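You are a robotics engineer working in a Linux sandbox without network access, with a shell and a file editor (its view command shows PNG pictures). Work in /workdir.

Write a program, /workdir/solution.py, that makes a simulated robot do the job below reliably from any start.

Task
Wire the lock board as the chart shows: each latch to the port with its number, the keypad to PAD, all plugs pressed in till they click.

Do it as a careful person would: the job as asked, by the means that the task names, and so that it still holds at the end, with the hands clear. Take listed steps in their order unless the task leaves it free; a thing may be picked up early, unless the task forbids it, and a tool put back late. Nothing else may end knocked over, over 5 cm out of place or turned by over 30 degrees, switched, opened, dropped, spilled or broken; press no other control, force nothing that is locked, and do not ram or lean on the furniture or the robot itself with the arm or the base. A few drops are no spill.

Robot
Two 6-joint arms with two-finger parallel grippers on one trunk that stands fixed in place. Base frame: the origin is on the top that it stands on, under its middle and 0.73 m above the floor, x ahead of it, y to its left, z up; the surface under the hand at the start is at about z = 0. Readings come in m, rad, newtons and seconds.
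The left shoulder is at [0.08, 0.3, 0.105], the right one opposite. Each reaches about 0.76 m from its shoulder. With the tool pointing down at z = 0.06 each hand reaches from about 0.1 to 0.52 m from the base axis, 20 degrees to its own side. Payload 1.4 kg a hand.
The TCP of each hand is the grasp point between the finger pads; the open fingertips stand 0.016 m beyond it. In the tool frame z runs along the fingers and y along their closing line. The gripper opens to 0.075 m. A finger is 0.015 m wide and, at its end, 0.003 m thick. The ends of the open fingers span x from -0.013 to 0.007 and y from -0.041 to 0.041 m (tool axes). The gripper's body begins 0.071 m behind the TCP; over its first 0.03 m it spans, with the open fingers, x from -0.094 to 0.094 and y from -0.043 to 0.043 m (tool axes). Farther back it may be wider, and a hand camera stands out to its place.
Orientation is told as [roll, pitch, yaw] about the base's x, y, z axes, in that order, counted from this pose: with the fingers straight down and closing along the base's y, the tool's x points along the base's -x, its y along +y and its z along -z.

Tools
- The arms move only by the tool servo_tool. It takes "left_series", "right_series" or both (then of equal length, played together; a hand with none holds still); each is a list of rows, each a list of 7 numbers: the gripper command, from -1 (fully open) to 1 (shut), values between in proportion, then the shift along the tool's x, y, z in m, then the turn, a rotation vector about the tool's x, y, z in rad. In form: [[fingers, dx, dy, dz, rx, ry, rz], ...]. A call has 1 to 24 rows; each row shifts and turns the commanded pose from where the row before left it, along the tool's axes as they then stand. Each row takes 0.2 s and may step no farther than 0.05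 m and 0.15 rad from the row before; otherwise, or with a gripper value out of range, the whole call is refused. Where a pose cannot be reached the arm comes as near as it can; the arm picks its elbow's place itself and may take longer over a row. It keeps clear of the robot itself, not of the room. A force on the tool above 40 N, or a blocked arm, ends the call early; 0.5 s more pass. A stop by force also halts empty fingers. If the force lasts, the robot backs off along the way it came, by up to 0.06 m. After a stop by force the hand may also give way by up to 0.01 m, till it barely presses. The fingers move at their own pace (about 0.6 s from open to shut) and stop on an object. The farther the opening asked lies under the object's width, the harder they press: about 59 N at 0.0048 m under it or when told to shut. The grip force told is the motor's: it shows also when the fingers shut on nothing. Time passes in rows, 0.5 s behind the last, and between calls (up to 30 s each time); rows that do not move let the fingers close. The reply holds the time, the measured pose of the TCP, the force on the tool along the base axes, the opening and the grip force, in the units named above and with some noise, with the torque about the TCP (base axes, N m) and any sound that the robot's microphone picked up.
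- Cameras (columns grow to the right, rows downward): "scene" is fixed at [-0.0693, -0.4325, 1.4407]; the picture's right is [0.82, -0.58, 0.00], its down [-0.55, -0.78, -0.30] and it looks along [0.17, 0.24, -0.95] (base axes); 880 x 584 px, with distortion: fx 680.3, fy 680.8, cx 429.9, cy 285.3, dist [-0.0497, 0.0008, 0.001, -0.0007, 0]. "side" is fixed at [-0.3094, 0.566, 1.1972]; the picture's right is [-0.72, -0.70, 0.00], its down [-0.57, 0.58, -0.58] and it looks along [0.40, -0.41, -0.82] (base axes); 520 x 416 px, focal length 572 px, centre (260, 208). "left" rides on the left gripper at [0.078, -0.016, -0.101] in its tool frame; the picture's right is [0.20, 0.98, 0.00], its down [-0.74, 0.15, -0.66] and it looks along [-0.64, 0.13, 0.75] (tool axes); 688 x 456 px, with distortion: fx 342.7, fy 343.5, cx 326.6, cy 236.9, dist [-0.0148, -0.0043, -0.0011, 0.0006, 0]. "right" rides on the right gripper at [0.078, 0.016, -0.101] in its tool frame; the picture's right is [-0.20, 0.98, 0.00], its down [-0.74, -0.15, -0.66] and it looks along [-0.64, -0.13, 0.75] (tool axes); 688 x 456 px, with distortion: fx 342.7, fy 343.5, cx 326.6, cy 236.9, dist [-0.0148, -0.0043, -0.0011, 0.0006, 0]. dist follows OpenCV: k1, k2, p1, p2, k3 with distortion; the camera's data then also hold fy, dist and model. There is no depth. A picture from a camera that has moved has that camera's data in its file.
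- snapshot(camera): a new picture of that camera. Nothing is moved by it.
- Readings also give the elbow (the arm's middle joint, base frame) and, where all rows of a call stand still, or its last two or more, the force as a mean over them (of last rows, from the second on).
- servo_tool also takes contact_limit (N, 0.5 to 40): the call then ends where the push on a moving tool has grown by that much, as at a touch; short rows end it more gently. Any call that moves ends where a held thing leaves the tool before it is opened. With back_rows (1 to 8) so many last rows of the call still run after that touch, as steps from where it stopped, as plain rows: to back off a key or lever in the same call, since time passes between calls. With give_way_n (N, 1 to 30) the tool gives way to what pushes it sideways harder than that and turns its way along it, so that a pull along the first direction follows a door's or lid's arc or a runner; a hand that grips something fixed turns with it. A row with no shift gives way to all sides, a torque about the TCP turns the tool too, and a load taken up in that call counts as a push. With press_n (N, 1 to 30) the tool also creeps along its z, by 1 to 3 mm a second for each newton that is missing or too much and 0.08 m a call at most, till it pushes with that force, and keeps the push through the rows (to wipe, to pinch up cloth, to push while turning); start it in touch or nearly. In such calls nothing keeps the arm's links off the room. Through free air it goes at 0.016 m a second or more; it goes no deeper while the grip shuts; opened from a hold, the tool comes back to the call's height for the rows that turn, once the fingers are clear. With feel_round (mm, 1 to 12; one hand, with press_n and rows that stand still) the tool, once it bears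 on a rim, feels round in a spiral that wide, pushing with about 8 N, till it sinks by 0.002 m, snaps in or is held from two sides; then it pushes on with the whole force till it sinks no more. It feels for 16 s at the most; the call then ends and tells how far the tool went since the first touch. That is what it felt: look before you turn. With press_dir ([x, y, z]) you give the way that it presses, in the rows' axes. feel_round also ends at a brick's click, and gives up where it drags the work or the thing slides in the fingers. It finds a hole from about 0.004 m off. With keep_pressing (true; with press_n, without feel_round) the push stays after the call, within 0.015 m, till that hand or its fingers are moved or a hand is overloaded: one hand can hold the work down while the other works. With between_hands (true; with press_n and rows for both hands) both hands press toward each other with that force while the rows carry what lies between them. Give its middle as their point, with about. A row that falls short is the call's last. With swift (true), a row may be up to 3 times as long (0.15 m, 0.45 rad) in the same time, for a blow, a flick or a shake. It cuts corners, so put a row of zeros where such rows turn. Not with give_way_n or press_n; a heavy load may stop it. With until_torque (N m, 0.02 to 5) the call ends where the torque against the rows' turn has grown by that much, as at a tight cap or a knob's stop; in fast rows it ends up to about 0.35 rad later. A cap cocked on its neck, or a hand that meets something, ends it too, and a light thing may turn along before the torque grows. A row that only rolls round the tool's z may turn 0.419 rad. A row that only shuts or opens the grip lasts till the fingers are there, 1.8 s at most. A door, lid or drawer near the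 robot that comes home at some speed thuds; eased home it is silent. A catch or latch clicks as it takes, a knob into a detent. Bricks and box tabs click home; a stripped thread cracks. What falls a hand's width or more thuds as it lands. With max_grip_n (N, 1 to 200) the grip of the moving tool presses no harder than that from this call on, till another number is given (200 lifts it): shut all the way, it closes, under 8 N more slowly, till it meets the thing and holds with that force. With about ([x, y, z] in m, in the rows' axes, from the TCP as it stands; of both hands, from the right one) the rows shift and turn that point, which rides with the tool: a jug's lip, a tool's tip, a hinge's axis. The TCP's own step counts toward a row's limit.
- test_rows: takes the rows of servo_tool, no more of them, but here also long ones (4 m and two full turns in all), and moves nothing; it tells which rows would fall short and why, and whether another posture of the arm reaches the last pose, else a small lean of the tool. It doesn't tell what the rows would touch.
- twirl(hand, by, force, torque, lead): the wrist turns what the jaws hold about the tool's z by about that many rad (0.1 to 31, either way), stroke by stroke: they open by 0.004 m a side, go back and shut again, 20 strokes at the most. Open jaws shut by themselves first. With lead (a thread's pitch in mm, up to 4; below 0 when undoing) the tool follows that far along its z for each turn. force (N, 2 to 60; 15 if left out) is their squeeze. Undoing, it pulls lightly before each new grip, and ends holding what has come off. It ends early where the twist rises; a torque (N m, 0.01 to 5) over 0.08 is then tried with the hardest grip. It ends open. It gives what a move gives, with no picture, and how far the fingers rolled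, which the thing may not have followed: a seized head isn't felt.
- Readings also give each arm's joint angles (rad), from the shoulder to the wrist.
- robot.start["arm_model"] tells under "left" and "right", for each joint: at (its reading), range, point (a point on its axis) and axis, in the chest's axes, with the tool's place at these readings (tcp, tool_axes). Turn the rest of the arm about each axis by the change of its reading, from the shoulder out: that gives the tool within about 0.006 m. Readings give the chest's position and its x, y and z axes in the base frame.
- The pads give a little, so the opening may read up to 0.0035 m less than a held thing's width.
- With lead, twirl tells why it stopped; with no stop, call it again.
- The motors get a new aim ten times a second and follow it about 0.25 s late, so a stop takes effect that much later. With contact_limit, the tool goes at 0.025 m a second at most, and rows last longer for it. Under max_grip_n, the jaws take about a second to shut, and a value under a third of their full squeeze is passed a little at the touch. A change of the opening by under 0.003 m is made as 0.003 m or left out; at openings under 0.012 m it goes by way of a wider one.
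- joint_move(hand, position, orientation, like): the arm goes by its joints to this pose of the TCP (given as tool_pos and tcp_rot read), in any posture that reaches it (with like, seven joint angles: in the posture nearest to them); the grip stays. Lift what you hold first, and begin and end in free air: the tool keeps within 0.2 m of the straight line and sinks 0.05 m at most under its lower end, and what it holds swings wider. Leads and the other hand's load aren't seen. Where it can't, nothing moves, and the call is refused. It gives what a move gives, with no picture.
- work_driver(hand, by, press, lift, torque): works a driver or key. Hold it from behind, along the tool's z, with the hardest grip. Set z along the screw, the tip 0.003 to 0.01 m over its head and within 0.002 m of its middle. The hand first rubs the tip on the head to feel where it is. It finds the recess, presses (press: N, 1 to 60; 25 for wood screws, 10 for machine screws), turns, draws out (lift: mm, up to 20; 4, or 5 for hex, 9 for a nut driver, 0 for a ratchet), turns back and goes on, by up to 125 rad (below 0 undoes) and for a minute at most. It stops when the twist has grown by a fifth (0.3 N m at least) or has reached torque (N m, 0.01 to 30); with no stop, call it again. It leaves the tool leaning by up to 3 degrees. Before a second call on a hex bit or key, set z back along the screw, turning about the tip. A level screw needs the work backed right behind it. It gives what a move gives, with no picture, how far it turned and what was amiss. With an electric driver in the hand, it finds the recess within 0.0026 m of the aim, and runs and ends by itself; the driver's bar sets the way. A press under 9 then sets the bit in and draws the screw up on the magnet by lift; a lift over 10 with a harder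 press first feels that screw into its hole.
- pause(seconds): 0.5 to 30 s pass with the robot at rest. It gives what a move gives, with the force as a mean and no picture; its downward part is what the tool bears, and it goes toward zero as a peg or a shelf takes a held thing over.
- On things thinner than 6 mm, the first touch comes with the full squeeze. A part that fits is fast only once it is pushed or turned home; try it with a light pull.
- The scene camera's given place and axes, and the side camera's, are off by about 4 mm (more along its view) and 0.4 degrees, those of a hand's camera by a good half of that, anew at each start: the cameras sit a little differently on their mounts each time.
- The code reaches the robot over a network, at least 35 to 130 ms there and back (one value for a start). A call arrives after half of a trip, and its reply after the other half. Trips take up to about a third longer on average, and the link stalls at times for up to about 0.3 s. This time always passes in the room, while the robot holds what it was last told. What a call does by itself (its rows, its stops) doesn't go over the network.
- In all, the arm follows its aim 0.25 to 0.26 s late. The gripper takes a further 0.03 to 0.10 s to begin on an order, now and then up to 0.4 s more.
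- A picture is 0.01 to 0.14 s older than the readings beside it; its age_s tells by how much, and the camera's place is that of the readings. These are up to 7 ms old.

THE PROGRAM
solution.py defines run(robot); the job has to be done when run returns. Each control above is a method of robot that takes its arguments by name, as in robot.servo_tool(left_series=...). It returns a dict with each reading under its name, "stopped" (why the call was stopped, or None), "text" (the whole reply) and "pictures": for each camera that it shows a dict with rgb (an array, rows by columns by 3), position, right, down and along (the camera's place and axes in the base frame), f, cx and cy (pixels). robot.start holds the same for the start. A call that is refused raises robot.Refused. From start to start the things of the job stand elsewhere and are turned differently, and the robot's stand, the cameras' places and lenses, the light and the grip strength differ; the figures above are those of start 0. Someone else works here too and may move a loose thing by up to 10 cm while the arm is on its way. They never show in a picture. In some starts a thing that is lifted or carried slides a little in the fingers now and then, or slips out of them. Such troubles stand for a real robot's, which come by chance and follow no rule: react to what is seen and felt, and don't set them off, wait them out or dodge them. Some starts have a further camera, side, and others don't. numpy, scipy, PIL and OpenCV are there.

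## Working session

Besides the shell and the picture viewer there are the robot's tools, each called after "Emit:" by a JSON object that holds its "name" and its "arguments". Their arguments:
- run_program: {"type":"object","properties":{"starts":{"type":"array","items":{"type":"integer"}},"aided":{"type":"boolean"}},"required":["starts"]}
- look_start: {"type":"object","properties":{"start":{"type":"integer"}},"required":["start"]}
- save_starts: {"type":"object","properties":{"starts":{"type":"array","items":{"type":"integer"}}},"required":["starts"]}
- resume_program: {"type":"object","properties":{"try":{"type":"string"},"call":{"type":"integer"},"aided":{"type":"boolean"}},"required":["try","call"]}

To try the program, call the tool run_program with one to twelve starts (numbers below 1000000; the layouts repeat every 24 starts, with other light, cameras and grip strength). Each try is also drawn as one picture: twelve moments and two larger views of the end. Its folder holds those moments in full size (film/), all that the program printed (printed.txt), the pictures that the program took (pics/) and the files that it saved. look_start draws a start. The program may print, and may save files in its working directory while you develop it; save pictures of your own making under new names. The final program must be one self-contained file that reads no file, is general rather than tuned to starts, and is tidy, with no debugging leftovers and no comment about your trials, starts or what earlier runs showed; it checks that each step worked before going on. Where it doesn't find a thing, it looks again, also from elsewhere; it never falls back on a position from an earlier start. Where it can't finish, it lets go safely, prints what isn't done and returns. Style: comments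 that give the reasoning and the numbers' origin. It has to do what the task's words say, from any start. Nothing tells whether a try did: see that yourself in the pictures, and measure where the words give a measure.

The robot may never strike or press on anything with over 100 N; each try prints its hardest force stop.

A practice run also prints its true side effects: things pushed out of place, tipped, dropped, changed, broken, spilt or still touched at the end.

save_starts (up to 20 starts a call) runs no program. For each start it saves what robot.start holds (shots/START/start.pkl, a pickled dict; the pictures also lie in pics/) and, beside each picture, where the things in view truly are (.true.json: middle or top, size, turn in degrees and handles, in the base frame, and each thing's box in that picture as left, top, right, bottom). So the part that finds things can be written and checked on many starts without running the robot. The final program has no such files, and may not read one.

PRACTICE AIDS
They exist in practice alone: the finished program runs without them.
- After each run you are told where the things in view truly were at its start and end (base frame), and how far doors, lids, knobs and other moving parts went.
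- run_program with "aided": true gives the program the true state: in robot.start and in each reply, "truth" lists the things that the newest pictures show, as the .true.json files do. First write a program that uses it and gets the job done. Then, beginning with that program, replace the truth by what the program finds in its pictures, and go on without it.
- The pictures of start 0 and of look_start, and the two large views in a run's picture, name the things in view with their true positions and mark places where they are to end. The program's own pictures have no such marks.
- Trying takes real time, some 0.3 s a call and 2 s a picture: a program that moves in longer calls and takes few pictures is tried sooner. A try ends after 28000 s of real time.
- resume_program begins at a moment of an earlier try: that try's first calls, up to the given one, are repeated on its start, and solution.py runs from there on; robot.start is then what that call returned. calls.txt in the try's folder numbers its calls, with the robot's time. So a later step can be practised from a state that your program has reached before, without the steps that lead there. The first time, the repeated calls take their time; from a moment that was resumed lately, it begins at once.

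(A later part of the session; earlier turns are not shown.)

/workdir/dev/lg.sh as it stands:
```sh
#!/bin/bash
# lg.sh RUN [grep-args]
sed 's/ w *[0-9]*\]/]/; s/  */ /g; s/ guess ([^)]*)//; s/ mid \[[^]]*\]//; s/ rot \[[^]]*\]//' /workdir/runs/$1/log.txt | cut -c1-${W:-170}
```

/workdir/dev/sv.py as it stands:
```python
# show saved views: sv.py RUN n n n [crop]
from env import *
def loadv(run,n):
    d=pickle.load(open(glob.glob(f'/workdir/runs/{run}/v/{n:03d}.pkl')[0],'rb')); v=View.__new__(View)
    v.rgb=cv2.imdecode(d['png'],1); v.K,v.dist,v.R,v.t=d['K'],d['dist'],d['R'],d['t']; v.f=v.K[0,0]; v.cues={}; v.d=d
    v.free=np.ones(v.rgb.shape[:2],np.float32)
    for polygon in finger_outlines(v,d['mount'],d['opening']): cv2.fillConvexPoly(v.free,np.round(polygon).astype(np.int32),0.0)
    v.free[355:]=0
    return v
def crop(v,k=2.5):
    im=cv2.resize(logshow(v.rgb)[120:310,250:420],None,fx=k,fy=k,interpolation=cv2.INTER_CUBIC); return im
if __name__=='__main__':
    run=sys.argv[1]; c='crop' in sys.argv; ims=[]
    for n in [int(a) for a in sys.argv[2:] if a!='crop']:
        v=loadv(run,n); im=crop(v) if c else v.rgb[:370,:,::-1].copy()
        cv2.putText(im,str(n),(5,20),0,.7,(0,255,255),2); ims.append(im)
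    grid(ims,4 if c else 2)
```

Emit:
{"name": "run_program", "arguments": {"starts": [33,37,39,41,43,45,46,47,27,28,44,48], "aided": true}}

```text
start 33: the program ran to its end; ended at 1151 s after 748 calls; force stops 0; side effects: none; picture: runs/041_start33/film.png
truly, at the start (base frame, m): red lead middle [0.132, 0.527, 0.003]; red plug middle [0.094, 0.438, 0.007], turned -9.0 degrees; red plug middle [0.142, 0.43, 0.007], turned -9.0 degrees; red lead middle [0.142, -0.039, 0.003]; red plug middle [0.174, 0.052, 0.007], turned 175.0 degrees; red plug middle [0.126, 0.056, 0.007], turned 175.0 degrees; red lead middle [0.317, 0.68, 0.003]; red plug middle [0.295, 0.585, 0.007], turned 1.0 degrees; red plug middle [0.343, 0.586, 0.007], turned 1.0 degrees; red lead middle [0.35, -0.159, 0.003]; red plug middle [0.363, -0.063, 0.007], turned -173.0 degrees; red plug middle [0.315, -0.069, 0.007], turned -173.0 degrees; red lead middle [0.514, 0.647, 0.003]; red plug middle [0.473, 0.56, 0.007], turned -11.0 degrees; red plug middle [0.52, 0.551, 0.007], turned -11.0 degrees; red lead middle [0.433, -0.115, 0.003]
truly, at the end (base frame, m): red lead middle [0.37, 0.324, 0.084]; red plug middle [0.31, 0.405, 0.031], turned 0.0 degrees; red plug middle [0.408, 0.228, 0.032], turned 60.0 degrees; red lead middle [0.457, 0.15, 0.069]; red plug middle [0.391, 0.104, 0.032], turned -135.0 degrees; red plug middle [0.45, 0.227, 0.031], turned -150.0 degrees; red lead middle [0.499, 0.341, 0.073]; red plug middle [0.47, 0.405, 0.031], turned -30.0 degrees; red plug middle [0.45, 0.284, 0.032], turned 61.0 degrees; red lead middle [0.443, 0.211, 0.055]; red plug middle [0.47, 0.106, 0.032], turned -60.0 degrees; red plug middle [0.408,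 0.283, 0.031], turned -60.0 degrees; red lead middle [0.412, 0.348, 0.056]; red plug middle [0.366, 0.283, 0.032], turned -134.0 degrees; red plug middle [0.39, 0.405, 0.031], turned 74.0 degrees; red lead middle [0.35, 0.198, 0.058]
Setback: the fingers hold no plug by its body
Setback: the plug can't be pushed in as it is held
Setback: the plug can't be taken as it lies
Setback: the plug can't be taken as it lies
seated 14 t 1151.0 wall 1687

start 37: the program ran to its end; ended at 1367 s after 873 calls; force stops 0; side effects: none; picture: runs/041_start37/film.png
truly, at the start (base frame, m): red lead middle [0.168, 0.522, 0.003]; red plug middle [0.102, 0.452, 0.007], turned -29.0 degrees; red plug middle [0.144, 0.428, 0.007], turned -29.0 degrees; red lead middle [0.203, -0.119, 0.004]; red plug middle [0.216, -0.022, 0.007], turned -175.0 degrees; red plug middle [0.168, -0.028, 0.007], turned -175.0 degrees; red lead middle [0.344, 0.681, 0.003]; red plug middle [0.307, 0.592, 0.007], turned -8.0 degrees; red plug middle [0.355, 0.585, 0.007], turned -8.0 degrees; red lead middle [0.375, -0.15, 0.003]; red plug middle [0.357, -0.055, 0.007], turned -155.0 degrees; red plug middle [0.313, -0.075, 0.007], turned -155.0 degrees; red lead middle [0.592, 0.601, 0.003]; red plug middle [0.522, 0.534, 0.007], turned -32.0 degrees; red plug middle [0.563, 0.509, 0.007], turned -32.0 degrees; red lead middle [0.501, -0.15, 0.003]
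truly, at the end (base frame, m): red lead middle [0.474, 0.347, 0.116]; red plug middle [0.45, 0.283, 0.031], turned -30.0 degrees; red plug middle [0.47, 0.405, 0.031], turned -60.0 degrees; red lead middle [0.384, 0.182, 0.054]; red plug middle [0.39, 0.105, 0.031], turned -179.0 degrees; red plug middle [0.451, 0.227, 0.032], turned -135.0 degrees; red lead middle [0.415, 0.333, 0.058]; red plug middle [0.39, 0.405, 0.031], turned -45.0 degrees; red plug middle [0.366, 0.283, 0.031], turned 31.0 degrees; red lead middle [0.404, 0.189, 0.052]; red plug middle [0.47, 0.105, 0.032], turned -60.0 degrees; red plug middle [0.407, 0.283, 0.032], turned -135.0 degrees; red lead middle [0.359, 0.313, 0.074]; red plug middle [0.408, 0.228, 0.032], turned 92.0 degrees; red plug middle [0.31, 0.405, 0.031], turned -150.0 degrees; red lead middle [0.308, 0.173, 0.05]
Setback: the left arm does not reach
The plug has come out of port 2
The plug has come out of port 6
Setback: the fingers hold no plug by its body
seated 14 t 1367.1 wall 2030

start 39: the program ran to its end; ended at 1085 s after 784 calls; force stops 0; side effects: none; picture: runs/041_start39/film.png
truly, at the start (base frame, m): red lead middle [0.187, 0.631, 0.003]; red plug middle [0.187, 0.534, 0.007], turned 14.0 degrees; red plug middle [0.234, 0.546, 0.007], turned 14.0 degrees; red lead middle [0.195, -0.158, 0.008]; red plug middle [0.24, -0.073, 0.007], turned 166.0 degrees; red plug middle [0.193, -0.061, 0.007], turned 166.0 degrees; red lead middle [0.287, 0.656, 0.003]; red plug middle [0.279, 0.559, 0.007], turned 10.0 degrees; red plug middle [0.326, 0.567, 0.007], turned 10.0 degrees; red lead middle [0.284, -0.147, 0.003]; red plug middle [0.328, -0.061, 0.007], turned 167.0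 degrees; red plug middle [0.281, -0.05, 0.007], turned 167.0 degrees; red lead middle [0.511, 0.65, 0.003]; red plug middle [0.446, 0.578, 0.007], turned -28.0 degrees; red plug middle [0.488, 0.555, 0.007], turned -28.0 degrees; red lead middle [0.404, -0.138, 0.003]
truly, at the end (base frame, m): red lead middle [0.435, 0.315, 0.044]; red plug middle [0.45, 0.283, 0.031], turned -30.0 degrees; red plug middle [0.47, 0.404, 0.032], turned -46.0 degrees; red lead middle [0.374, 0.137, 0.076]; red plug middle [0.31, 0.105, 0.031], turned 106.0 degrees; red plug middle [0.366, 0.227, 0.031], turned 0.0 degrees; red lead middle [0.339, 0.348, 0.074]; red plug middle [0.366, 0.283, 0.031], turned -30.0 degrees; red plug middle [0.39, 0.405, 0.031], turned -15.0 degrees; red lead middle [0.451, 0.154, 0.046]; red plug middle [0.45, 0.227, 0.031], turned 120.0 degrees; red plug middle [0.39, 0.105, 0.031], turned 180.0 degrees; red lead middle [0.375, 0.325, 0.084]; red plug middle [0.31, 0.405, 0.031], turned -15.0 degrees; red plug middle [0.408, 0.227, 0.031], turned 149.0 degrees; red lead middle [0.456, 0.201, 0.038]
Setback: the plug can't be taken as it lies
seated 14 t 1085.4 wall 1707

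start 41: the program ran to its end; ended at 1300 s after 811 calls; force stops 2, the hardest at 40 N; side effects: none; picture: runs/041_start41/film.png
truly, at the start (base frame, m): red lead middle [0.112, 0.569, 0.003]; red plug middle [0.124, 0.472, 0.007], turned 21.0 degrees; red plug middle [0.169, 0.49, 0.007], turned 21.0 degrees; red lead middle [0.228, -0.131, 0.003]; red plug middle [0.246, -0.036, 0.007], turned -176.0 degrees; red plug middle [0.198, -0.039, 0.007], turned -176.0 degrees; red lead middle [0.276, 0.654, 0.003]; red plug middle [0.283, 0.557, 0.007], turned 19.0 degrees; red plug middle [0.328, 0.572, 0.007], turned 19.0 degrees; red lead middle [0.327, -0.132, 0.003]; red plug middle [0.336, -0.036, 0.007], turned -171.0 degrees; red plug middle [0.289, -0.044, 0.007], turned -171.0 degrees; red lead middle [0.416, 0.646, 0.003]; red plug middle [0.402, 0.55, 0.007], turned 6.0 degrees; red plug middle [0.45, 0.555, 0.007], turned 6.0 degrees; red lead middle [0.451, -0.147, 0.003]
truly, at the end (base frame, m): red lead middle [0.389, 0.335, 0.042]; red plug middle [0.367, 0.283, 0.032], turned -30.0 degrees; red plug middle [0.389, 0.405, 0.032], turned 74.0 degrees; red lead middle [0.449, 0.152, 0.094]; red plug middle [0.39, 0.105, 0.031], turned -135.0 degrees; red plug middle [0.45, 0.227, 0.031], turned -150.0 degrees; red lead middle [0.495, 0.341, 0.088]; red plug middle [0.471, 0.405, 0.032], turned -30.0 degrees; red plug middle [0.451, 0.284, 0.032], turned 60.0 degrees; red lead middle [0.46, 0.204, 0.051]; red plug middle [0.47, 0.105, 0.031], turned -60.0 degrees; red plug middle [0.408, 0.283, 0.032], turned -46.0 degrees; red lead middle [0.372, 0.322, 0.068]; red plug middle [0.31, 0.405, 0.031], turned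 -15.0 degrees; red plug middle [0.407, 0.227, 0.032], turned 179.0 degrees; red lead middle [0.358, 0.158, 0.047]
Setback: the plug is no longer where it was
The plug has come out of port 3
Setback: the left arm was stopped: stopped in row 3 (left hand): the force on the tool passed its limit at 40 N (the readings are from after the stop); the commanded pose is now the measured one
Setback: the left arm was stopped: stopped in row 3 (left hand): the force on the tool passed its limit at 40 N (the readings are from after the stop); the commanded pose is now the measured one
seated 14 t 1299.5 wall 1883

start 43: the program ran to its end; ended at 1120 s after 749 calls; force stops 0; side effects: none; picture: runs/041_start43/film.png
truly, at the start (base frame, m): red lead middle [0.136, 0.573, 0.003]; red plug middle [0.095, 0.486, 0.007], turned -11.0 degrees; red plug middle [0.142, 0.477, 0.007], turned -11.0 degrees; red lead middle [0.325, -0.189, 0.005]; red plug middle [0.328, -0.092, 0.007], turned -168.0 degrees; red plug middle [0.281, -0.103, 0.007], turned -169.0 degrees; red lead middle [0.33, 0.638, 0.003]; red plug middle [0.283, 0.555, 0.007], turned -10.0 degrees; red plug middle [0.331, 0.539, 0.007], turned -16.0 degrees; red lead middle [0.302, -0.107, 0.01]; red plug middle [0.316, -0.013, 0.007], turned -175.0 degrees; red plug middle [0.268, -0.017, 0.007], turned -175.0 degrees; red lead middle [0.348, 0.646, 0.005]; red plug middle [0.383, 0.555, 0.007], turned 35.0 degrees; red plug middle [0.422, 0.584, 0.007], turned 34.0 degrees; red lead middle [0.464, -0.125, 0.003]
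truly, at the end (base frame, m): red lead middle [0.365, 0.32, 0.097]; red plug middle [0.409, 0.227, 0.032], turned -74.0 degrees; red plug middle [0.31, 0.405, 0.031], turned 0.0 degrees; red lead middle [0.434, 0.166, 0.042]; red plug middle [0.45, 0.227, 0.031], turned 30.0 degrees; red plug middle [0.39, 0.106, 0.031], turned -44.0 degrees; red lead middle [0.404, 0.347, 0.11]; red plug middle [0.366, 0.284, 0.032], turned -29.0 degrees; red plug middle [0.39, 0.405, 0.031], turned -15.0 degrees; red lead middle [0.448, 0.17, 0.038]; red plug middle [0.408, 0.282, 0.032], turned 119.0 degrees; red plug middle [0.47, 0.106, 0.032], turned -167.0 degrees; red lead middle [0.42, 0.348, 0.078]; red plug middle [0.47, 0.405, 0.031], turned -15.0 degrees; red plug middle [0.449, 0.283, 0.032], turned -166.0 degrees; red lead middle [0.365, 0.154, 0.089]
Setback: the plug is no longer where it was
Setback: the plug does not click into latch 4
seated 14 t 1120.2 wall 1720

start 45: the program ran to its end; ended at 1251 s after 789 calls; force stops 0; side effects: none; picture: runs/041_start45/film.png
truly, at the start (base frame, m): red lead middle [0.182, 0.557, 0.003]; red plug middle [0.126, 0.478, 0.007], turned -21.0 degrees; red plug middle [0.171, 0.461, 0.007], turned -21.0 degrees; red lead middle [0.203, -0.17, 0.003]; red plug middle [0.245, -0.082, 0.007], turned 169.0 degrees; red plug middle [0.198, -0.073, 0.007], turned 169.0 degrees; red lead middle [0.366, 0.676, 0.003]; red plug middle [0.314, 0.595, 0.007], turned -18.0 degrees; red plug middle [0.359, 0.58, 0.007], turned -18.0 degrees; red lead middle [0.309, -0.159, 0.003]; red plug middle [0.338, -0.067, 0.007], turned 176.0 degrees; red plug middle [0.291, -0.064, 0.007], turned 176.0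 degrees; red lead middle [0.429, 0.664, 0.003]; red plug middle [0.401, 0.57, 0.007], turned -1.0 degrees; red plug middle [0.449, 0.57, 0.007], turned -1.0 degrees; red lead middle [0.439, -0.126, 0.003]
truly, at the end (base frame, m): red lead middle [0.468, 0.354, 0.116]; red plug middle [0.45, 0.283, 0.031], turned -30.0 degrees; red plug middle [0.47, 0.405, 0.031], turned -45.0 degrees; red lead middle [0.358, 0.158, 0.044]; red plug middle [0.365, 0.227, 0.032], turned -150.0 degrees; red plug middle [0.31, 0.105, 0.032], turned -164.0 degrees; red lead middle [0.413, 0.31, 0.064]; red plug middle [0.366, 0.282, 0.032], turned -45.0 degrees; red plug middle [0.39, 0.405, 0.031], turned -30.0 degrees; red lead middle [0.443, 0.186, 0.061]; red plug middle [0.45, 0.227, 0.031], turned 120.0 degrees; red plug middle [0.39, 0.105, 0.031], turned 105.0 degrees; red lead middle [0.392, 0.332, 0.081]; red plug middle [0.31, 0.405, 0.031], turned -17.0 degrees; red plug middle [0.408, 0.228, 0.032], turned 150.0 degrees; red lead middle [0.455, 0.192, 0.046]
Setback: the plug does not click into port 4
seated 14 t 1251.2 wall 1894

start 46: the program ran to its end; ended at 1532 s after 993 calls; force stops 4, the hardest at 98 N; side effects: none; picture: runs/041_start46/film.png
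truly, at the start (base frame, m): red lead middle [0.186, 0.664, 0.003]; red plug middle [0.195, 0.567, 0.007], turned 19.0 degrees; red plug middle [0.24, 0.583, 0.007], turned 19.0 degrees; red lead middle [0.119, -0.058, 0.003]; red plug middle [0.157, 0.031, 0.007], turned 171.0 degrees; red plug middle [0.109, 0.039, 0.007], turned 171.0 degrees; red lead middle [0.304, 0.624, 0.003]; red plug middle [0.284, 0.529, 0.007], turned 2.0 degrees; red plug middle [0.332, 0.531, 0.007], turned 2.0 degrees; red lead middle [0.247, -0.112, 0.003]; red plug middle [0.314, -0.041, 0.007], turned 152.0 degrees; red plug middle [0.272, -0.018, 0.007], turned 151.0 degrees; red lead middle [0.449, 0.66, 0.003]; red plug middle [0.394, 0.58, 0.007], turned -20.0 degrees; red plug middle [0.439, 0.564, 0.007], turned -20.0 degrees; red lead middle [0.374, -0.107, 0.003]
truly, at the end (base frame, m): red lead middle [0.409, 0.336, 0.043]; red plug middle [0.39, 0.405, 0.032], turned -46.0 degrees; red plug middle [0.366, 0.283, 0.031], turned 44.0 degrees; red lead middle [0.456, 0.15, 0.077]; red plug middle [0.39, 0.105, 0.031], turned -76.0 degrees; red plug middle [0.45, 0.227, 0.031], turned -61.0 degrees; red lead middle [0.501, 0.349, 0.067]; red plug middle [0.47, 0.405, 0.031], turned -59.0 degrees; red plug middle [0.45, 0.284, 0.032], turned -30.0 degrees; red lead middle [0.323, 0.207, 0.056]; red plug middle [0.365, 0.227, 0.032], turned 121.0 degrees; red plug middle [0.31, 0.106, 0.032], turned -31.0 degrees; red lead middle [0.368, 0.321, 0.055]; red plug middle [0.408, 0.228, 0.032], turned -180.0 degrees; red plug middle [0.31, 0.404, 0.032], turned 29.0 degrees; red lead middle [0.458, 0.202, 0.059]
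Setback: the left arm was stopped: stopped in row 4 (left hand): the force on the tool passed its limit at 40 N (the readings are from after the stop); the commanded pose is now the measured one
Setback: the fingers hold no plug by its body
Setback: the left arm was stopped: stopped in row 3 (left hand): the force on the tool passed its limit at 40 N (the readings are from after the stop); the commanded pose is now the measured one
Setback: the left arm was stopped: stopped in row 4 (left hand): the force on the tool passed its limit at 98 N (the readings are from after the stop); the commanded pose is now the measured one
Setback: the left arm was stopped: stopped in row 1 (left hand): the force on the tool passed its limit at 40 N (the readings are from after the stop); the commanded pose is now the measured one
Setback: the left arm was stopped: stopped in row 2 (left hand): the held thing left the tool; the commanded pose is now the measured one
Setback: the plug does not click into port 5
Setback: the plug is no longer where it was
seated 14 t 1531.8 wall 2306

start 47: the program ran to its end; ended at 1139 s after 733 calls; force stops 1, the hardest at 40 N; side effects: none; picture: runs/041_start47/film.png
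truly, at the start (base frame, m): red lead middle [0.107, 0.555, 0.003]; red plug middle [0.117, 0.459, 0.007], turned 20.0 degrees; red plug middle [0.162, 0.475, 0.007], turned 20.0 degrees; red lead middle [0.144, -0.057, 0.003]; red plug middle [0.127, 0.039, 0.007], turned -156.0 degrees; red plug middle [0.084, 0.019, 0.007], turned -156.0 degrees; red lead middle [0.269, 0.628, 0.003]; red plug middle [0.252, 0.533, 0.007], turned 4.0 degrees; red plug middle [0.3, 0.536, 0.007], turned 4.0 degrees; red lead middle [0.302, -0.143, 0.003]; red plug middle [0.327, -0.05, 0.007], turned 179.0 degrees; red plug middle [0.279, -0.049, 0.007], turned 179.0 degrees; red lead middle [0.446, 0.654, 0.003]; red plug middle [0.447, 0.557, 0.007], turned 14.0 degrees; red plug middle [0.493, 0.569, 0.007], turned 14.0 degrees; red lead middle [0.419, -0.136, 0.003]
truly, at the end (base frame, m): red lead middle [0.405, 0.345, 0.049]; red plug middle [0.366, 0.283, 0.031], turned 136.0 degrees; red plug middle [0.39, 0.404, 0.032], turned 87.0 degrees; red lead middle [0.454, 0.145, 0.072]; red plug middle [0.39, 0.105, 0.031], turned -135.0 degrees; red plug middle [0.45, 0.227, 0.031], turned -61.0 degrees; red lead middle [0.419, 0.35, 0.057]; red plug middle [0.45, 0.282, 0.032], turned -29.0 degrees; red plug middle [0.47, 0.404, 0.032], turned -15.0 degrees; red lead middle [0.364, 0.158, 0.058]; red plug middle [0.366, 0.227, 0.031], turned 120.0 degrees; red plug middle [0.31, 0.105, 0.031], turned -165.0 degrees; red lead middle [0.375, 0.321, 0.073]; red plug middle [0.31, 0.405, 0.031], turned -45.0 degrees; red plug middle [0.408, 0.227, 0.031], turned 179.0 degrees; red lead middle [0.462, 0.204, 0.056]
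Setback: the left arm was stopped: out of reach
Setback: the fingers hold no plug by its body
Setback: the fingers hold no plug by its body
Setback: the fingers hold no plug by its body
seated 14 t 1138.9 wall 1701

start 27: the program ran to its end; ended at 1272 s after 844 calls; force stops 1, the hardest at 40 N; side effects: none; picture: runs/041_start27/film.png
truly, at the start (base frame, m): red lead middle [0.133, 0.545, 0.003]; red plug middle [0.128, 0.448, 0.007], turned 11.0 degrees; red plug middle [0.175, 0.457, 0.007], turned 11.0 degrees; red lead middle [0.142, -0.084, 0.003]; red plug middle [0.17, 0.009, 0.007], turned 177.0 degrees; red plug middle [0.122, 0.011, 0.007], turned 177.0 degrees; red lead middle [0.26, 0.66, 0.003]; red plug middle [0.284, 0.566, 0.007], turned 28.0 degrees; red plug middle [0.326, 0.589, 0.007], turned 28.0 degrees; red lead middle [0.284, -0.144, 0.004]; red plug middle [0.348, -0.071, 0.007], turned 153.0 degrees; red plug middle [0.305, -0.049, 0.007], turned 153.0 degrees; red lead middle [0.488, 0.667, 0.003]; red plug middle [0.439, 0.584, 0.007], turned -16.0 degrees; red plug middle [0.485, 0.57, 0.007], turned -16.0 degrees; red lead middle [0.444, -0.126, 0.003]
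truly, at the end (base frame, m): red lead middle [0.339, 0.355, 0.039]; red plug middle [0.366, 0.283, 0.031], turned -30.0 degrees; red plug middle [0.39, 0.405, 0.031], turned 0.0 degrees; red lead middle [0.434, 0.133, 0.086]; red plug middle [0.39, 0.105, 0.031], turned -180.0 degrees; red plug middle [0.45, 0.226, 0.032], turned -165.0 degrees; red lead middle [0.428, 0.326, 0.052]; red plug middle [0.45, 0.282, 0.031], turned -29.0 degrees; red plug middle [0.47, 0.404, 0.032], turned -15.0 degrees; red lead middle [0.462, 0.199, 0.051]; red plug middle [0.408, 0.282, 0.032], turned 123.0 degrees; red plug middle [0.47, 0.105, 0.031], turned -165.0 degrees; red lead middle [0.394, 0.332, 0.074]; red plug middle [0.31, 0.405, 0.031], turned -30.0 degrees; red plug middle [0.408, 0.227, 0.031], turned -90.0 degrees; red lead middle [0.318, 0.171, 0.048]
Setback: the plug can't be taken as it lies
Setback: the plug is no longer where it was
Setback: the left arm was stopped: stopped in row 1 (left hand): the held thing left the tool; the commanded pose is now the measured one
Setback: the plug is no longer where it was
seated 14 t 1271.5 wall 1909

start 28: the program ran to its end; ended at 1149 s after 771 calls; force stops 0; side effects: none; picture: runs/041_start28/film.png
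truly, at the start (base frame, m): red lead middle [0.154, 0.594, 0.003]; red plug middle [0.116, 0.505, 0.007], turned -9.0 degrees; red plug middle [0.163, 0.498, 0.007], turned -9.0 degrees; red lead middle [0.247, -0.124, 0.004]; red plug middle [0.238, -0.027, 0.007], turned -161.0 degrees; red plug middle [0.193, -0.043, 0.007], turned -160.0 degrees; red lead middle [0.382, 0.662, 0.003]; red plug middle [0.311, 0.597, 0.007], turned -34.0 degrees; red plug middle [0.351, 0.571, 0.007], turned -33.0 degrees; red lead middle [0.286, -0.171, 0.005]; red plug middle [0.34, -0.088, 0.007], turned 164.0 degrees; red plug middle [0.286, -0.075, 0.008], turned 163.0 degrees; red lead middle [0.439, 0.643, 0.004]; red plug middle [0.445, 0.546, 0.007], turned 18.0 degrees; red plug middle [0.491, 0.562, 0.007], turned 19.0 degrees; red lead middle [0.47, -0.149, 0.003]
truly, at the end (base frame, m): red lead middle [0.434, 0.328, 0.041]; red plug middle [0.45, 0.283, 0.031], turned -29.0 degrees; red plug middle [0.47, 0.404, 0.032], turned -60.0 degrees; red lead middle [0.355, 0.154, 0.102]; red plug middle [0.31, 0.105, 0.031], turned -166.0 degrees; red plug middle [0.366, 0.226, 0.032], turned -75.0 degrees; red lead middle [0.365, 0.333, 0.059]; red plug middle [0.366, 0.283, 0.032], turned -44.0 degrees; red plug middle [0.39, 0.405, 0.031], turned -45.0 degrees; red lead middle [0.433, 0.165, 0.035]; red plug middle [0.408, 0.282, 0.032], turned 119.0 degrees; red plug middle [0.47, 0.105, 0.031], turned 105.0 degrees; red lead middle [0.374, 0.321, 0.074]; red plug middle [0.31, 0.405, 0.031], turned -45.0 degrees; red plug middle [0.407, 0.227, 0.032], turned 178.0 degrees; red lead middle [0.446, 0.158, 0.089]
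Setback: the fingers hold no plug by its body
seated 14 t 1148.8 wall 1748

start 44: the program ran to its end; ended at 1208 s after 870 calls; force stops 1, the hardest at 40 N; side effects: none; picture: runs/041_start44/film.png
truly, at the start (base frame, m): red lead middle [0.153, 0.327, 0.003]; red plug middle [0.149, 0.23, 0.007], turned 12.0 degrees; red plug middle [0.196, 0.24, 0.007], turned 12.0 degrees; red lead middle [0.23, -0.425, 0.003]; red plug middle [0.253, -0.331, 0.007], turned -180.0 degrees; red plug middle [0.206, -0.331, 0.007], turned 180.0 degrees; red lead middle [0.275, 0.352, 0.003]; red plug middle [0.289, 0.256, 0.007], turned 22.0 degrees; red plug middle [0.333, 0.275, 0.007], turned 22.0 degrees; red lead middle [0.296, -0.415, 0.003]; red plug middle [0.336, -0.327, 0.007], turned 170.0 degrees; red plug middle [0.288, -0.319, 0.007], turned 170.0 degrees; red lead middle [0.478, 0.37, 0.003]; red plug middle [0.432, 0.284, 0.007], turned -14.0 degrees; red plug middle [0.479, 0.273, 0.007], turned -14.0 degrees; red lead middle [0.505, -0.447, 0.004]
truly, at the end (base frame, m): red lead middle [0.378, 0.001, 0.047]; red plug middle [0.408, -0.073, 0.031], turned 90.0 degrees; red plug middle [0.311, 0.105, 0.032], turned -64.0 degrees; red lead middle [0.351, -0.182, 0.041]; red plug middle [0.39, -0.195, 0.032], turned -135.0 degrees; red plug middle [0.31, -0.195, 0.031], turned -149.0 degrees; red lead middle [0.39, 0.074, 0.055]; red plug middle [0.39, 0.105, 0.031], turned -61.0 degrees; red plug middle [0.365, -0.018, 0.033], turned -76.0 degrees; red lead middle [0.406, -0.105, 0.044]; red plug middle [0.47, -0.194, 0.032], turned -150.0 degrees; red plug middle [0.408, -0.016, 0.032], turned -104.0 degrees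; red lead middle [0.448, 0.008, 0.066]; red plug middle [0.47, 0.105, 0.031], turned -61.0 degrees; red plug middle [0.451, -0.017, 0.032], turned -15.0 degrees; red lead middle [0.395, -0.032, 0.046]
Setback: the plug can't be taken as it lies
Setback: the plug is no longer where it was
Setback: the plug can't be taken as it lies
Setback: the plug can't be pushed in as it is held
Setback: the fingers hold no plug by its body
seated 14 t 1208.1 wall 1856

start 48: the program ran to its end; ended at 1199 s after 795 calls; force stops 0; side effects: none; picture: runs/041_start48/film.png
truly, at the start (base frame, m): red lead middle [0.175, 0.276, 0.003]; red plug middle [0.132, 0.189, 0.007], turned -13.0 degrees; red plug middle [0.179, 0.179, 0.007], turned -13.0 degrees; red lead middle [0.272, -0.47, 0.004]; red plug middle [0.254, -0.377, 0.007], turned -152.0 degrees; red plug middle [0.209, -0.394, 0.007], turned -154.0 degrees; red lead middle [0.336, 0.357, 0.003]; red plug middle [0.286, 0.274, 0.007], turned -17.0 degrees; red plug middle [0.332, 0.26, 0.007], turned -17.0 degrees; red lead middle [0.321, -0.431, 0.003]; red plug middle [0.343, -0.338, 0.007], turned 178.0 degrees; red plug middle [0.297, -0.337, 0.007], turned -172.0 degrees; red lead middle [0.525, 0.354, 0.003]; red plug middle [0.461, 0.281, 0.007], turned -27.0 degrees; red plug middle [0.504, 0.259, 0.007], turned -27.0 degrees; red lead middle [0.418, -0.45, 0.003]
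truly, at the end (base frame, m): red lead middle [0.348, 0.054, 0.036]; red plug middle [0.366, -0.017, 0.031], turned -107.0 degrees; red plug middle [0.39, 0.106, 0.032], turned -44.0 degrees; red lead middle [0.445, -0.15, 0.041]; red plug middle [0.39, -0.194, 0.032], turned -135.0 degrees; red plug middle [0.45, -0.073, 0.031], turned -15.0 degrees; red lead middle [0.436, 0.007, 0.071]; red plug middle [0.449, -0.018, 0.032], turned -150.0 degrees; red plug middle [0.47, 0.105, 0.031], turned -61.0 degrees; red lead middle [0.453, -0.1, 0.069]; red plug middle [0.47, -0.195, 0.031], turned -120.0 degrees; red plug middle [0.408, -0.017, 0.031], turned 0.0 degrees; red lead middle [0.356, 0.001, 0.058]; red plug middle [0.311, 0.106, 0.032], turned 61.0 degrees; red plug middle [0.408, -0.073, 0.031], turned -1.0 degrees; red lead middle [0.292, -0.132, 0.057]
Setback: the fingers hold no plug by its body
seated 14 t 1198.7 wall 1884
```

```bash
cd /workdir; W=170 dev/lg.sh 041_start44 | grep "CONNECT\|RECOVER\|!! .*stopped s\|pop\|LAY\|END\|trace\|INSERT\|RAISED" | cut -c1-190
```

```text
[ 3 5.3] === CONNECT blue keypad PAD
[ 38 55.6] INSERT keypad (x-4.7 y-0.1 z14.1 a29) facing 270
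[ 51 72.8] === CONNECT blue PAD keypad
[ 55 81.5] trace [ -36.8 -240.9 10.2] 0.67; last [ -41. -203. 19.1] zmax 81
[ 55 81.5] END b[ -36.8 -240.9 10.2] hd-100 tl89 y0.4 q0.68
[ 85 118.1] INSERT PAD (x-8.0 y0.0 z9.5 a29) facing 270
[ 96 132.6] === CONNECT red latch 2 port 2
[ 123 175.2] INSERT latch 2 (x-4.2 y-0.2 z16.1 a25) facing 135
[ 134 189.7] === CONNECT red port 2 latch 2
[ 139 198.1] trace [ -51.2 -248. 15.1] 0.39; [ 92.4 -291.7 8.2] 0.79; [ 104.4 -255.6 5.2] 1.66; last [ -29. -248.3 23.1] zmax 107
[ 139 198.1] END r[ -51.2 -248. 15.1] hd179 tl56 y0.0 q0.82
[ 171 239.1] INSERT port 2 (x-7.1 y-0.1 z14.2 a39) facing 165
[ 184 259.1] === CONNECT red latch 4 port 4
[ 209 297.0] INSERT latch 4 (x-4.1 y-0.2 z14.2 a32) facing 135
[ 220 314.7] === CONNECT red port 4 latch 4
[ 224 322.4] trace [ -60.6 -231.7 9.2] 0.42; [ 91.5 -292. 8.4] 5.84; [ 100.9 -255.1 8.5] 9.43; last [84. 11.3 74.9] zmax 112
[ 224 322.4] END r[ -60.6 -231.7 9.2] hd-143 tl90 y0.0 q0.61
[ 228 332.1] RECOVER <run_path>.Setback: the plug can't be taken as it lies
[ 231 336.3] === CONNECT red port 4 latch 4
[ 235 341.4] trace [ 91.5 -292. 8.4] 3.62; [ 103.1 -255.8 8. ] 4.97; [ -61.7 -231.7 15.4] 10.87; last [ 48.5 -67.5 130.2] zmax 183
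[ 237 348.3] trace [ 91.3 -291.6 8.7] 9.96; [ 101.7 -255.2 8.1] 12.54; [ -61.7 -231.7 15.4] 34.07; last [ 54.9 -18.6 119.6] zmax 172
[ 239 352.8] trace [ 92.4 -292.7 8. ] 6.16; [ 102.2 -255.2 8. ] 7.36; [ -61.7 -231.7 15.4] 24.19; last [ 57.8 -125.4 95.4] zmax 163
[ 241 357.2] trace [ 102.2 -255.2 8. ] 1.00; [ 92.4 -292.7 8. ] 1.23; [ -61.7 -231.7 15.4] 22.40; last [-270.9 -149.4 171.8] zmax 172
[ 241 357.2] END r[ 102.2 -255.2 8. ] hd-19 tl90 y0.0 q0.86
[ 324 445.0] INSERT port 4 (x9.1 y-0.2 z8.2 a-2) facing 105
[ 336 464.9] === CONNECT red latch 6 port 6
[ 338 470.6] RECOVER <run_path>.Setback: the plug is no longer where it was
[ 341 473.7] === CONNECT red latch 6 port 6
[ 347 490.8] RECOVER <run_path>.Setback: the plug can't be taken as it lies
[ 350 494.8] === CONNECT red latch 6 port 6
[ 385 547.7] INSERT latch 6 (x4.4 y-0.1 z10.7 a0) facing 120
[ 397 567.1] === CONNECT red port 6 latch 6
[ 401 572.9] trace [ 1.9 -222. 10.2] 1.23; last [-37. 49.3 176.2] zmax 180
[ 401 572.9] END r[ 1.9 -222. 10.2] hd-62 tl87 y0.2 q0.66
[ 439 629.1] INSERT port 6 (x-5.2 y0.2 z14.9 a41) facing 150
[ 450 644.9] === CONNECT red latch 1 port 1
[ 485 701.0] INSERT latch 1 (x-1.1 y0.1 z15.4 a43) facing 210
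[ 496 715.5] === CONNECT red port 1 latch 1
[ 500 722.5] trace [111.4 248. 9.4] 0.63; [-74. 320.2 8.8] 177.80; [-118.7 301.6 9.7] 193.52; last [281.8 78.7 -3.1] zmax 101
[ 500 722.5] END r[111.4 248. 9.4] hd101 tl83 y0.1 q0.87
[ 529 763.0] INSERT port 1 (x-5.7 y-0.1 z12.9 a23 n) facing 165
[ 540 779.4] === CONNECT red latch 3 port 3
[ 565 816.4] INSERT latch 3 (x-3.2 y0.1 z13.5 a24) facing 210
[ 576 833.7] === CONNECT red port 3 latch 3
[ 581 842.3] trace [-38.8 228.8 10.2] 0.56; [-210.6 285.3 9. ] 168.31; [-257.2 276.6 9.2] 178.99; last [218.9 169.6 9.4] zmax 77
[ 581 842.3] END r[-38.8 228.8 10.2] hd126 tl95 y0.1 q0.79
[ 614 880.2] INSERT port 3 (x-5.9 y-0.2 z12.9 a34) facing 195
[ 625 897.1] === CONNECT red latch 5 port 5
[ 661 943.6] INSERT latch 5 (x-5.4 y-0.1 z14.2 a31) facing 210
[ 668 955.4] !! servo_tool heard snap stopped stopped in row 6 (left hand): the force on the tool passed its limit at 40 N (the readings are from after the stop); the com
[ 673 960.6] === CONNECT red port 5 latch 5
[ 678 969.5] trace [-136.2 230.6 12.3] 0.42; last [76.4 48.7 18.7] zmax 74
[ 678 969.5] END r[-136.2 230.6 12.3] hd133 tl74 y1.0 q0.88
[ 736 1032.3] RECOVER <run_path>.Setback: the plug can't be pushed in as it is held
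[ 742 1040.6] === CONNECT red port 5 latch 5
[ 746 1046.0] trace [-138.1 237.3 15.8] 0.46; last [-70.1 103.9 52.6] zmax 75
[ 746 1046.0] END r[-138.1 237.3 15.8] hd99 tl58 y0.8 q0.87
[ 755 1060.2] RECOVER <run_path>.Setback: the fingers hold no plug by its body
[ 758 1063.8] === CONNECT red port 5 latch 5
[ 762 1069.1] trace [-129.8 224. 14.7] 1.85; last [-17.2 142.2 18.1] zmax 154
[ 762 1069.1] END r[-129.8 224. 14.7] hd102 tl58 y0.8 q0.92
[ 803 1124.7] INSERT port 5 (x4.6 y-0.2 z7.2 a16 n) facing 270
[ 816 1144.0] === CONNECT inspect
[ 824 1153.5] RAISED {'port 3': np.float64(2.2)}
[ 824 1153.5] === CONNECT press port 3
[ 838 1171.0] === CONNECT inspect
[ 846 1177.9] RAISED {'port 3': np.float64(1.0)}
[ 846 1177.9] === CONNECT press port 3
[ 861 1196.1] === CONNECT inspect
[ 869 1203.7] RAISED {}
[ 870 1208.1] END seated ['keypad', 'PAD', 'latch 2', 'port 2', 'latch 4', 'port 4', 'latch 6', 'port 6', 'latch 1', 'port 1', 'latch 3', 'port 3', 'latch 5', 'port 5']
```

```bash
cd /workdir; grep -n "limit at" runs/041_start46/log.txt | cut -c1-200; grep -n -B22 -A8 "limit at 98" runs/041_start46/log.txt | cut -c1-210 | head -60
```

```text
193:[ 178  269.8 w 397]    !! servo_tool heard None stopped stopped in row 4 (left hand): the force on the tool passed its limit at 40 N (the readings are from after the stop); the commanded pose is n
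194:[ 179  270.6 w 398]   RECOVER <run_path>.Setback: the left arm was stopped: stopped in row 4 (left hand): the force on the tool passed its limit at 40 N (the readings are from after the stop); the
664:[ 609  913.2 w1480]    !! servo_tool heard None stopped stopped in row 3 (left hand): the force on the tool passed its limit at 40 N (the readings are from after the stop); the commanded pose is n
665:[ 610  914.0 w1482]   RECOVER <run_path>.Setback: the left arm was stopped: stopped in row 3 (left hand): the force on the tool passed its limit at 40 N (the readings are from after the stop); the
747:[ 687 1018.0 w1620]    !! servo_tool heard None stopped stopped in row 4 (left hand): the force on the tool passed its limit at 98 N (the readings are from after the stop); the commanded pose is n
748:[ 688 1018.8 w1621]   RECOVER <run_path>.Setback: the left arm was stopped: stopped in row 4 (left hand): the force on the tool passed its limit at 98 N (the readings are from after the stop); the
767:[ 710 1058.2 w1662]    !! servo_tool heard None stopped stopped in row 1 (left hand): the force on the tool passed its limit at 40 N (the readings are from after the stop); the commanded pose is n
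768:[ 711 1059.0 w1663]   RECOVER <run_path>.Setback: the left arm was stopped: stopped in row 1 (left hand): the force on the tool passed its limit at 40 N (the readings are from after the stop); the
725-[ 668  997.6 w1585]     plugs (0.1s) r[-136.7  206.8   12.9] hd-88 tl91 y0.1 q0.64
726-[ 668  997.6 w1585]     track r[-136.7  206.8   12.9] hd-88 tl91 y0.1 q0.64 TRUE[-125.6  210.2   10.7] hd-87 tl90
727-[ 668  997.6 w1585]     grasp 6.3 [-136.3  211.8   20.3] f-88 t16 r4 (x2.9 y0.0 z8.5 a75) 0.032
728-[ 670  999.3 w1587]   v199 left [-134.7  215.6   38. ] f-87 t16 r4 marks 0 d[0. 0. 0.] 
729-[ 670  999.3 w1587]     plugs (0.2s) r[-137.4  207.5    9.8] hd-90 tl82 y0.7 q0.62
730-[ 670  999.3 w1587]     track r[-137.4  207.5    9.8] hd-90 tl82 y0.7 q0.62 TRUE[-125.6  210.2   10.7] hd-87 tl90
731-[ 671 1000.8 w1589]       settled off [-0.4 -0.   2.8]
732-[ 675 1005.2 w1596]   v200 left [-135.7  210.7   66.6] f-87 t16 r4 marks 0 d[0. 0. 0.] 
733-[ 675 1005.2 w1597]     held (x3.4 y0.1 z11.1 a77 n) q0.77 guess (x2.9 y0.0 z8.5 a75 n) span 13.8 tip [-135.1  182.5   57.9] mid [-136.2  204.4   56.8] TRUE[-125.6  207.2   54.7] hd-249 tl91
734-[ 675 1005.2 w1597]   cp source [-135.6  208.3   11.5]
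735-[ 675 1005.2 w1597]   TURN (x3.4 y0.1 z11.1 a77 n) -> 25 at [-115.5  202.    18. ] way [ 0. -1.  0.] tilts [-25.2 -20. ]
736-[ 677 1007.6 w1602]   v201 left [-114.9  223.9   54.7] f-90 t-26 r0 marks 0 d[0. 0. 0.] 
737-[ 677 1007.6 w1602]     held (x3.3 y0.1 z11.5 a77 n) q0.72 guess (x3.4 y0.1 z11.1 a77 n) span 13.8 tip [-115.   208.7   29.2] mid [-115.   225.9   42.9] TRUE[-105.6  227.2   41.7] hd-1 tl50
738-[ 678 1009.1 w1604]       settled off [-1.4  0.  -0.4]
739-[ 679 1010.5 w1607]       bear [ 0. -4.  0.] aim [-115.5  195.7   14.1] got [-116.   191.8   12.3] F [-0.4  2.9 -1.9] rot [-0.4  0.5 -0.3]
740-[ 681 1011.4 w1609]   v202 left [-118.3  208.8   52.5] f-90 t-24 r1 marks 0 d[0. 0. 0.] 
741-[ 681 1011.4 w1609]     held (x-0.6 y-0.0 z18.5 a59 n) q0.62 guess (x2.2 y0.1 z14.2 a65 n) span 14.1 tip [-118.9  204.1   17.8] mid [-118.5  216.7   35.8] TRUE[-108.6  218.2   34.7] hd-1 tl33
742-[ 682 1012.9 w1612]       settled off [-0.5 -1.5 -1.5]
743-[ 683 1014.2 w1614]       bear [ 0.  -2.8  0. ] aim [-115.5  193.7   12.2] got [-113.7  193.8   12.2] F [ 2.   3.7 -0.1] rot [ 0.5 -0.3  0. ]
744-[ 685 1015.2 w1616]   v203 left [-115.6  200.    62.7] f-90 t-22 r0 marks 0 d[0. 0. 0.] 
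745-[ 685 1015.2 w1616]     held (x-4.3 y0.1 z23.3 a48 n) q0.60 guess (x-3.5 y-0.0 z19.9 a48 n) span 14.1 tip [-115.7  203.4   22.8] mid [-115.7  212.8   42.7] TRUE[-105.6  213.2   41.7] hd-2 tl20
746-[ 686 1016.7 w1618]       settled off [ 0.6 -0.2  0.3]
747:[ 687 1018.0 w1620]    !! servo_tool heard None stopped stopped in row 4 (left hand): the force on the tool passed its limit at 98 N (the readings are from after the stop); the commanded pose is now the mea
748:[ 688 1018.8 w1621]   RECOVER <run_path>.Setback: the left arm was stopped: stopped in row 4 (left hand): the force on the tool passed its limit at 98 N (the readings are from after the stop); the commanded
749-[ 694 1026.3 w1629] === CONNECT red port 5 latch 5
750-[ 696 1028.7 w1631]   v204 left [-78.2 203.5 168.4] f-30 t15 r-0 marks 3 d[-1.   0.4  1.5] 
751-[ 696 1028.7 w1632]     plugs (0.1s) r[-146.4  209.1    9.5] hd-16 tl90 y1.0 q0.92
752-[ 698 1030.9 w1634]   v205 left [-164.5  196.7  185.4] f-0 t46 r-1 marks 6 d[-1.1 -3.6 -1.4] 
753-[ 698 1030.9 w1636]     plugs (1.4s) r[-144.5  209.4    8.5] hd-15 tl90 y1.0 q0.90; r[  60.3 -146.3   23. ] hd-47 tl4 y0.0 q0.85; r[ -18.9 -145.9   23.2] hd91 tl5 y0.0 q0.85; r[ -27.4 -127.7   37.1] hd111 t
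754-[ 698 1030.9 w1637]     trace [-144.5  209.4    8.5] 6.98; [ -27.4 -127.7   37.1] 148.24; last [-313.8  140.8  171.1] zmax 178
755-[ 701 1040.8 w1643]   v206 left [-139.4   40.9  142.2] f-180 t-14 r-0 marks 9 d[-0.2  0.3  0.9] 
756-[ 701 1040.8 w1644]     plugs (0.9s) r[-145.   210.4    8. ] hd-15 tl89 y0.0 q0.78; r[ 0.8 29.  31.2] hd5 tl108 y0.5 q0.56; r[93.4 86.1 14. ] hd117 tl113 y0.5 q0.48; r[230.2 123.8  11.9] hd45 tl80 y0.5 q0.4
```

```bash
cd /workdir; for n in 193 664 767; do sed -n "$((n-7)),${n}p" runs/041_start46/log.txt | cut -c1-200; echo; done; grep -n "limit at" runs/041_start41/log.txt | grep -v RECOVER | cut -d: -f1 | while read n; do sed -n "$((n-7)),${n}p" runs/041_start41/log.txt | cut -c1-200; echo; done; grep "^ *68[5-9]\b" runs/041_start46/calls.txt | cut -c1-600; head -3 runs/041_start46/calls.txt | cut -c1-300
```

```text
[ 170  256.5 w 369]   v53 left [-49.3 -79.4  39.6] f114 t-31 r1 marks 12 d[0.7 0.4 0.8] 
[ 170  256.5 w 369]     plugs (0.3s) r[ -62.5 -160.4    8.2] hd85 tl90 y1.0 q0.57
[ 170  256.5 w 369]     track r[-41.1 -96.3  15.6] hd-63 tl60 y0.9 q0.77 TRUE[-33.8 -94.   14. ] hd-158 tl57
[ 172  259.0 w 375]       settled off [ 0.2 -0.2 -0.4]
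[ 176  266.8 w 390]   v54 left [-47.2 -90.3  70.7] f114 t-30 r1 marks 13 d[-0.3 -0.5 -0.5] 
[ 176  266.8 w 391]     held (x-2.4 y0.1 z9.3 a-25 n) q0.51 guess (x-2.3 y0.0 z10.5 a-25 n) span 14.2 tip [ -36.7 -112.7   51.2] mid [-44.3 -96.4  63.9] TRUE[-34.8 -96.   62. ] hd-158 tl55
[ 176  266.8 w 391]     held (x-2.1 y0.1 z8.8 a-25 n) q0.51 guess (x-2.3 y0.0 z10.5 a-25 n) span 14.2 tip [ -36.9 -112.2   51.5] mid [-44.5 -95.9  64.1] TRUE[-34.8 -96.   62. ] hd-158 tl55
[ 178  269.8 w 397]    !! servo_tool heard None stopped stopped in row 4 (left hand): the force on the tool passed its limit at 40 N (the readings are from after the stop); the commanded pose is now t

[ 606  908.6 w1470]   v181 left [-100.9  148.7   78. ] f-105 t-14 r0 marks 0 d[0. 0. 0.] 
[ 606  908.6 w1470]     held (x1.8 y-0.3 z20.7 a13 n) q0.57 guess (x2.1 y-0.5 z19.6 a14 n) span 14.2 tip [-99.8 152.1  35.4] mid [-99.9 151.8  57.4] TRUE[-90.7 153.2  56.7] hd-15 tl8
[ 606  908.6 w1470]     held (x1.6 y-0.2 z21.1 a13 n) q0.53 guess (x2.1 y-0.5 z19.6 a14 n) span 14.2 tip [-99.8 152.4  35.1] mid [-99.9 152.1  57.1] TRUE[-90.7 153.2  56.7] hd-15 tl8
[ 607  911.8 w1476]       land [-102.7  152.5   16. ] F [ 0.3 -1.7  8.1]
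[ 608  911.8 w1477]   v182 left [-104.3  150.    58.6] f-105 t-13 r-1 marks 0 d[0. 0. 0.] TIP [-102.7  152.5   16. ]
[ 608  911.8 w1477]     held (x2.6 y-0.5 z18.9 a15 n) q0.70 guess (x1.8 y-0.3 z20.7 a13 n) span 14.2 tip [-102.9  150.8   17.6] mid [-103.1  151.5   39.6] TRUE[-92.7 153.2  37.7] hd-15 tl10
[ 608  911.8 w1477]     GAUGED (x2.8 y-0.5 z18.4 a15 n) tip [-103.   150.5   18. ]
[ 609  913.2 w1480]    !! servo_tool heard None stopped stopped in row 3 (left hand): the force on the tool passed its limit at 40 N (the readings are from after the stop); the commanded pose is now t

[ 704 1052.1 w1653]   v207 left [-191.5  220.    54.6] f-15 t44 r-1 marks 0 d[0. 0. 0.] 
[ 704 1052.1 w1653]     track r[-147.   211.     9.4] hd-15 tl89 y1.0 q0.89 TRUE[-135.6  211.     8.5] hd-206 tl90
[ 704 1052.1 w1653]     grasp 5.1 [-153.8  213.1   17.1] f-15 t44 r2 (x-0.3 y0.0 z10.5 a45) 0.032
[ 706 1053.7 w1655]   v208 left [-168.5  217.3   31.1] f-15 t45 r2 marks 0 d[0. 0. 0.] 
[ 706 1053.7 w1655]     track r[-144.   211.2    9. ] hd-12 tl89 y1.0 q0.80 TRUE[-134.6  212.     8.5] hd-152 tl90
[ 708 1056.0 w1658]       settled off [-6.2 10.4  8.6]
[ 709 1057.0 w1660]       bear [ 1.9 -3.1 -2.6] aim [-144.5  211.3    8.5] got [-151.2  220.4   16.3] F [-14.8  -1.6  25. ] rot [1.3 1.  1.5]
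[ 710 1058.2 w1662]    !! servo_tool heard None stopped stopped in row 1 (left hand): the force on the tool passed its limit at 40 N (the readings are from after the stop); the commanded pose is now t

[ 700 1097.5 w1635]   best of 1: 10.8 r[-126.    57.5   13.4] hd-60 tl87 y0.6 q0.95 left [-134.1   61.6   23.8] f-61 t22 r-26
[ 700 1097.5 w1635]     route gap -66
[ 704 1113.9 w1645]   v203 left [-165.    69.1   69.7] f-61 t22 r-26 marks 0 d[0. 0. 0.] 
[ 704 1113.9 w1645]     track r[-125.7   57.7   11.5] hd-59 tl88 y0.6 q0.91 TRUE[-139.8   59.7   12.6] hd-240 tl90
[ 704 1113.9 w1646]     grasp 10.9 [-133.8   61.9   21.8] f-60 t23 r-26 (x2.6 y0.0 z13.5 a65) 0.023
[ 706 1115.8 w1648]   v204 left [-143.4   65.2   34. ] f-60 t23 r-26 marks 0 d[0. 0. 0.] 
[ 706 1115.8 w1648]     track r[-125.6   56.9   12.3] hd-60 tl88 y0.6 q0.90 TRUE[-139.8   59.7   12.6] hd-240 tl90
[ 707 1117.4 w1649]    !! servo_tool heard None stopped stopped in row 3 (left hand): the force on the tool passed its limit at 40 N (the readings are from after the stop); the commanded pose is now t

[ 715 1130.7 w1659]   END r[-125.9   57.4   12.3] hd-60 tl93 y0.6 q0.96
[ 715 1130.7 w1661]   best of 1: 12.7 r[-125.9   57.4   12.3] hd-60 tl93 y0.6 q0.96 left [-132.9   61.9   18.8] f-37 t44 r-6
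[ 718 1141.1 w1667]   v207 left [-165.1   80.    57.9] f-37 t44 r-5 marks 3 d[-0.1 -1.4 -0.5] 
[ 718 1141.1 w1667]     track r[-125.9   57.2   12.8] hd-60 tl92 y0.6 q0.92 TRUE[-139.9   59.7   12.7] hd-240 tl90
[ 718 1141.1 w1667]     grasp 11.6 [-132.9   61.6   19.4] f-37 t43 r-7 (x1.5 y0.0 z10.5 a55) 0.032
[ 720 1142.8 w1669]   v208 left [-143.8   69.3   31. ] f-37 t43 r-6 marks 0 d[0. 0. 0.] 
[ 720 1142.8 w1669]     track r[-125.8   56.8   13.2] hd-60 tl91 y0.6 q0.91 TRUE[-139.9   59.7   12.7] hd-240 tl90
[ 721 1144.5 w1671]    !! servo_tool heard None stopped stopped in row 3 (left hand): the force on the tool passed its limit at 40 N (the readings are from after the stop); the commanded pose is now t

685 1015.3 s snapshot
686 1016.7 s servo_tool
687 1018.0 s servo_tool
688 1018.8 s joint_move
689 1020.0 s servo_tool
1 4.1 s servo_tool
2 6.1 s servo_tool
3 6.2 s snapshot
```

```bash
cd /workdir/dev; python3 sv.py 041_start46 201 202 203 204
```

```text
(no output)
```

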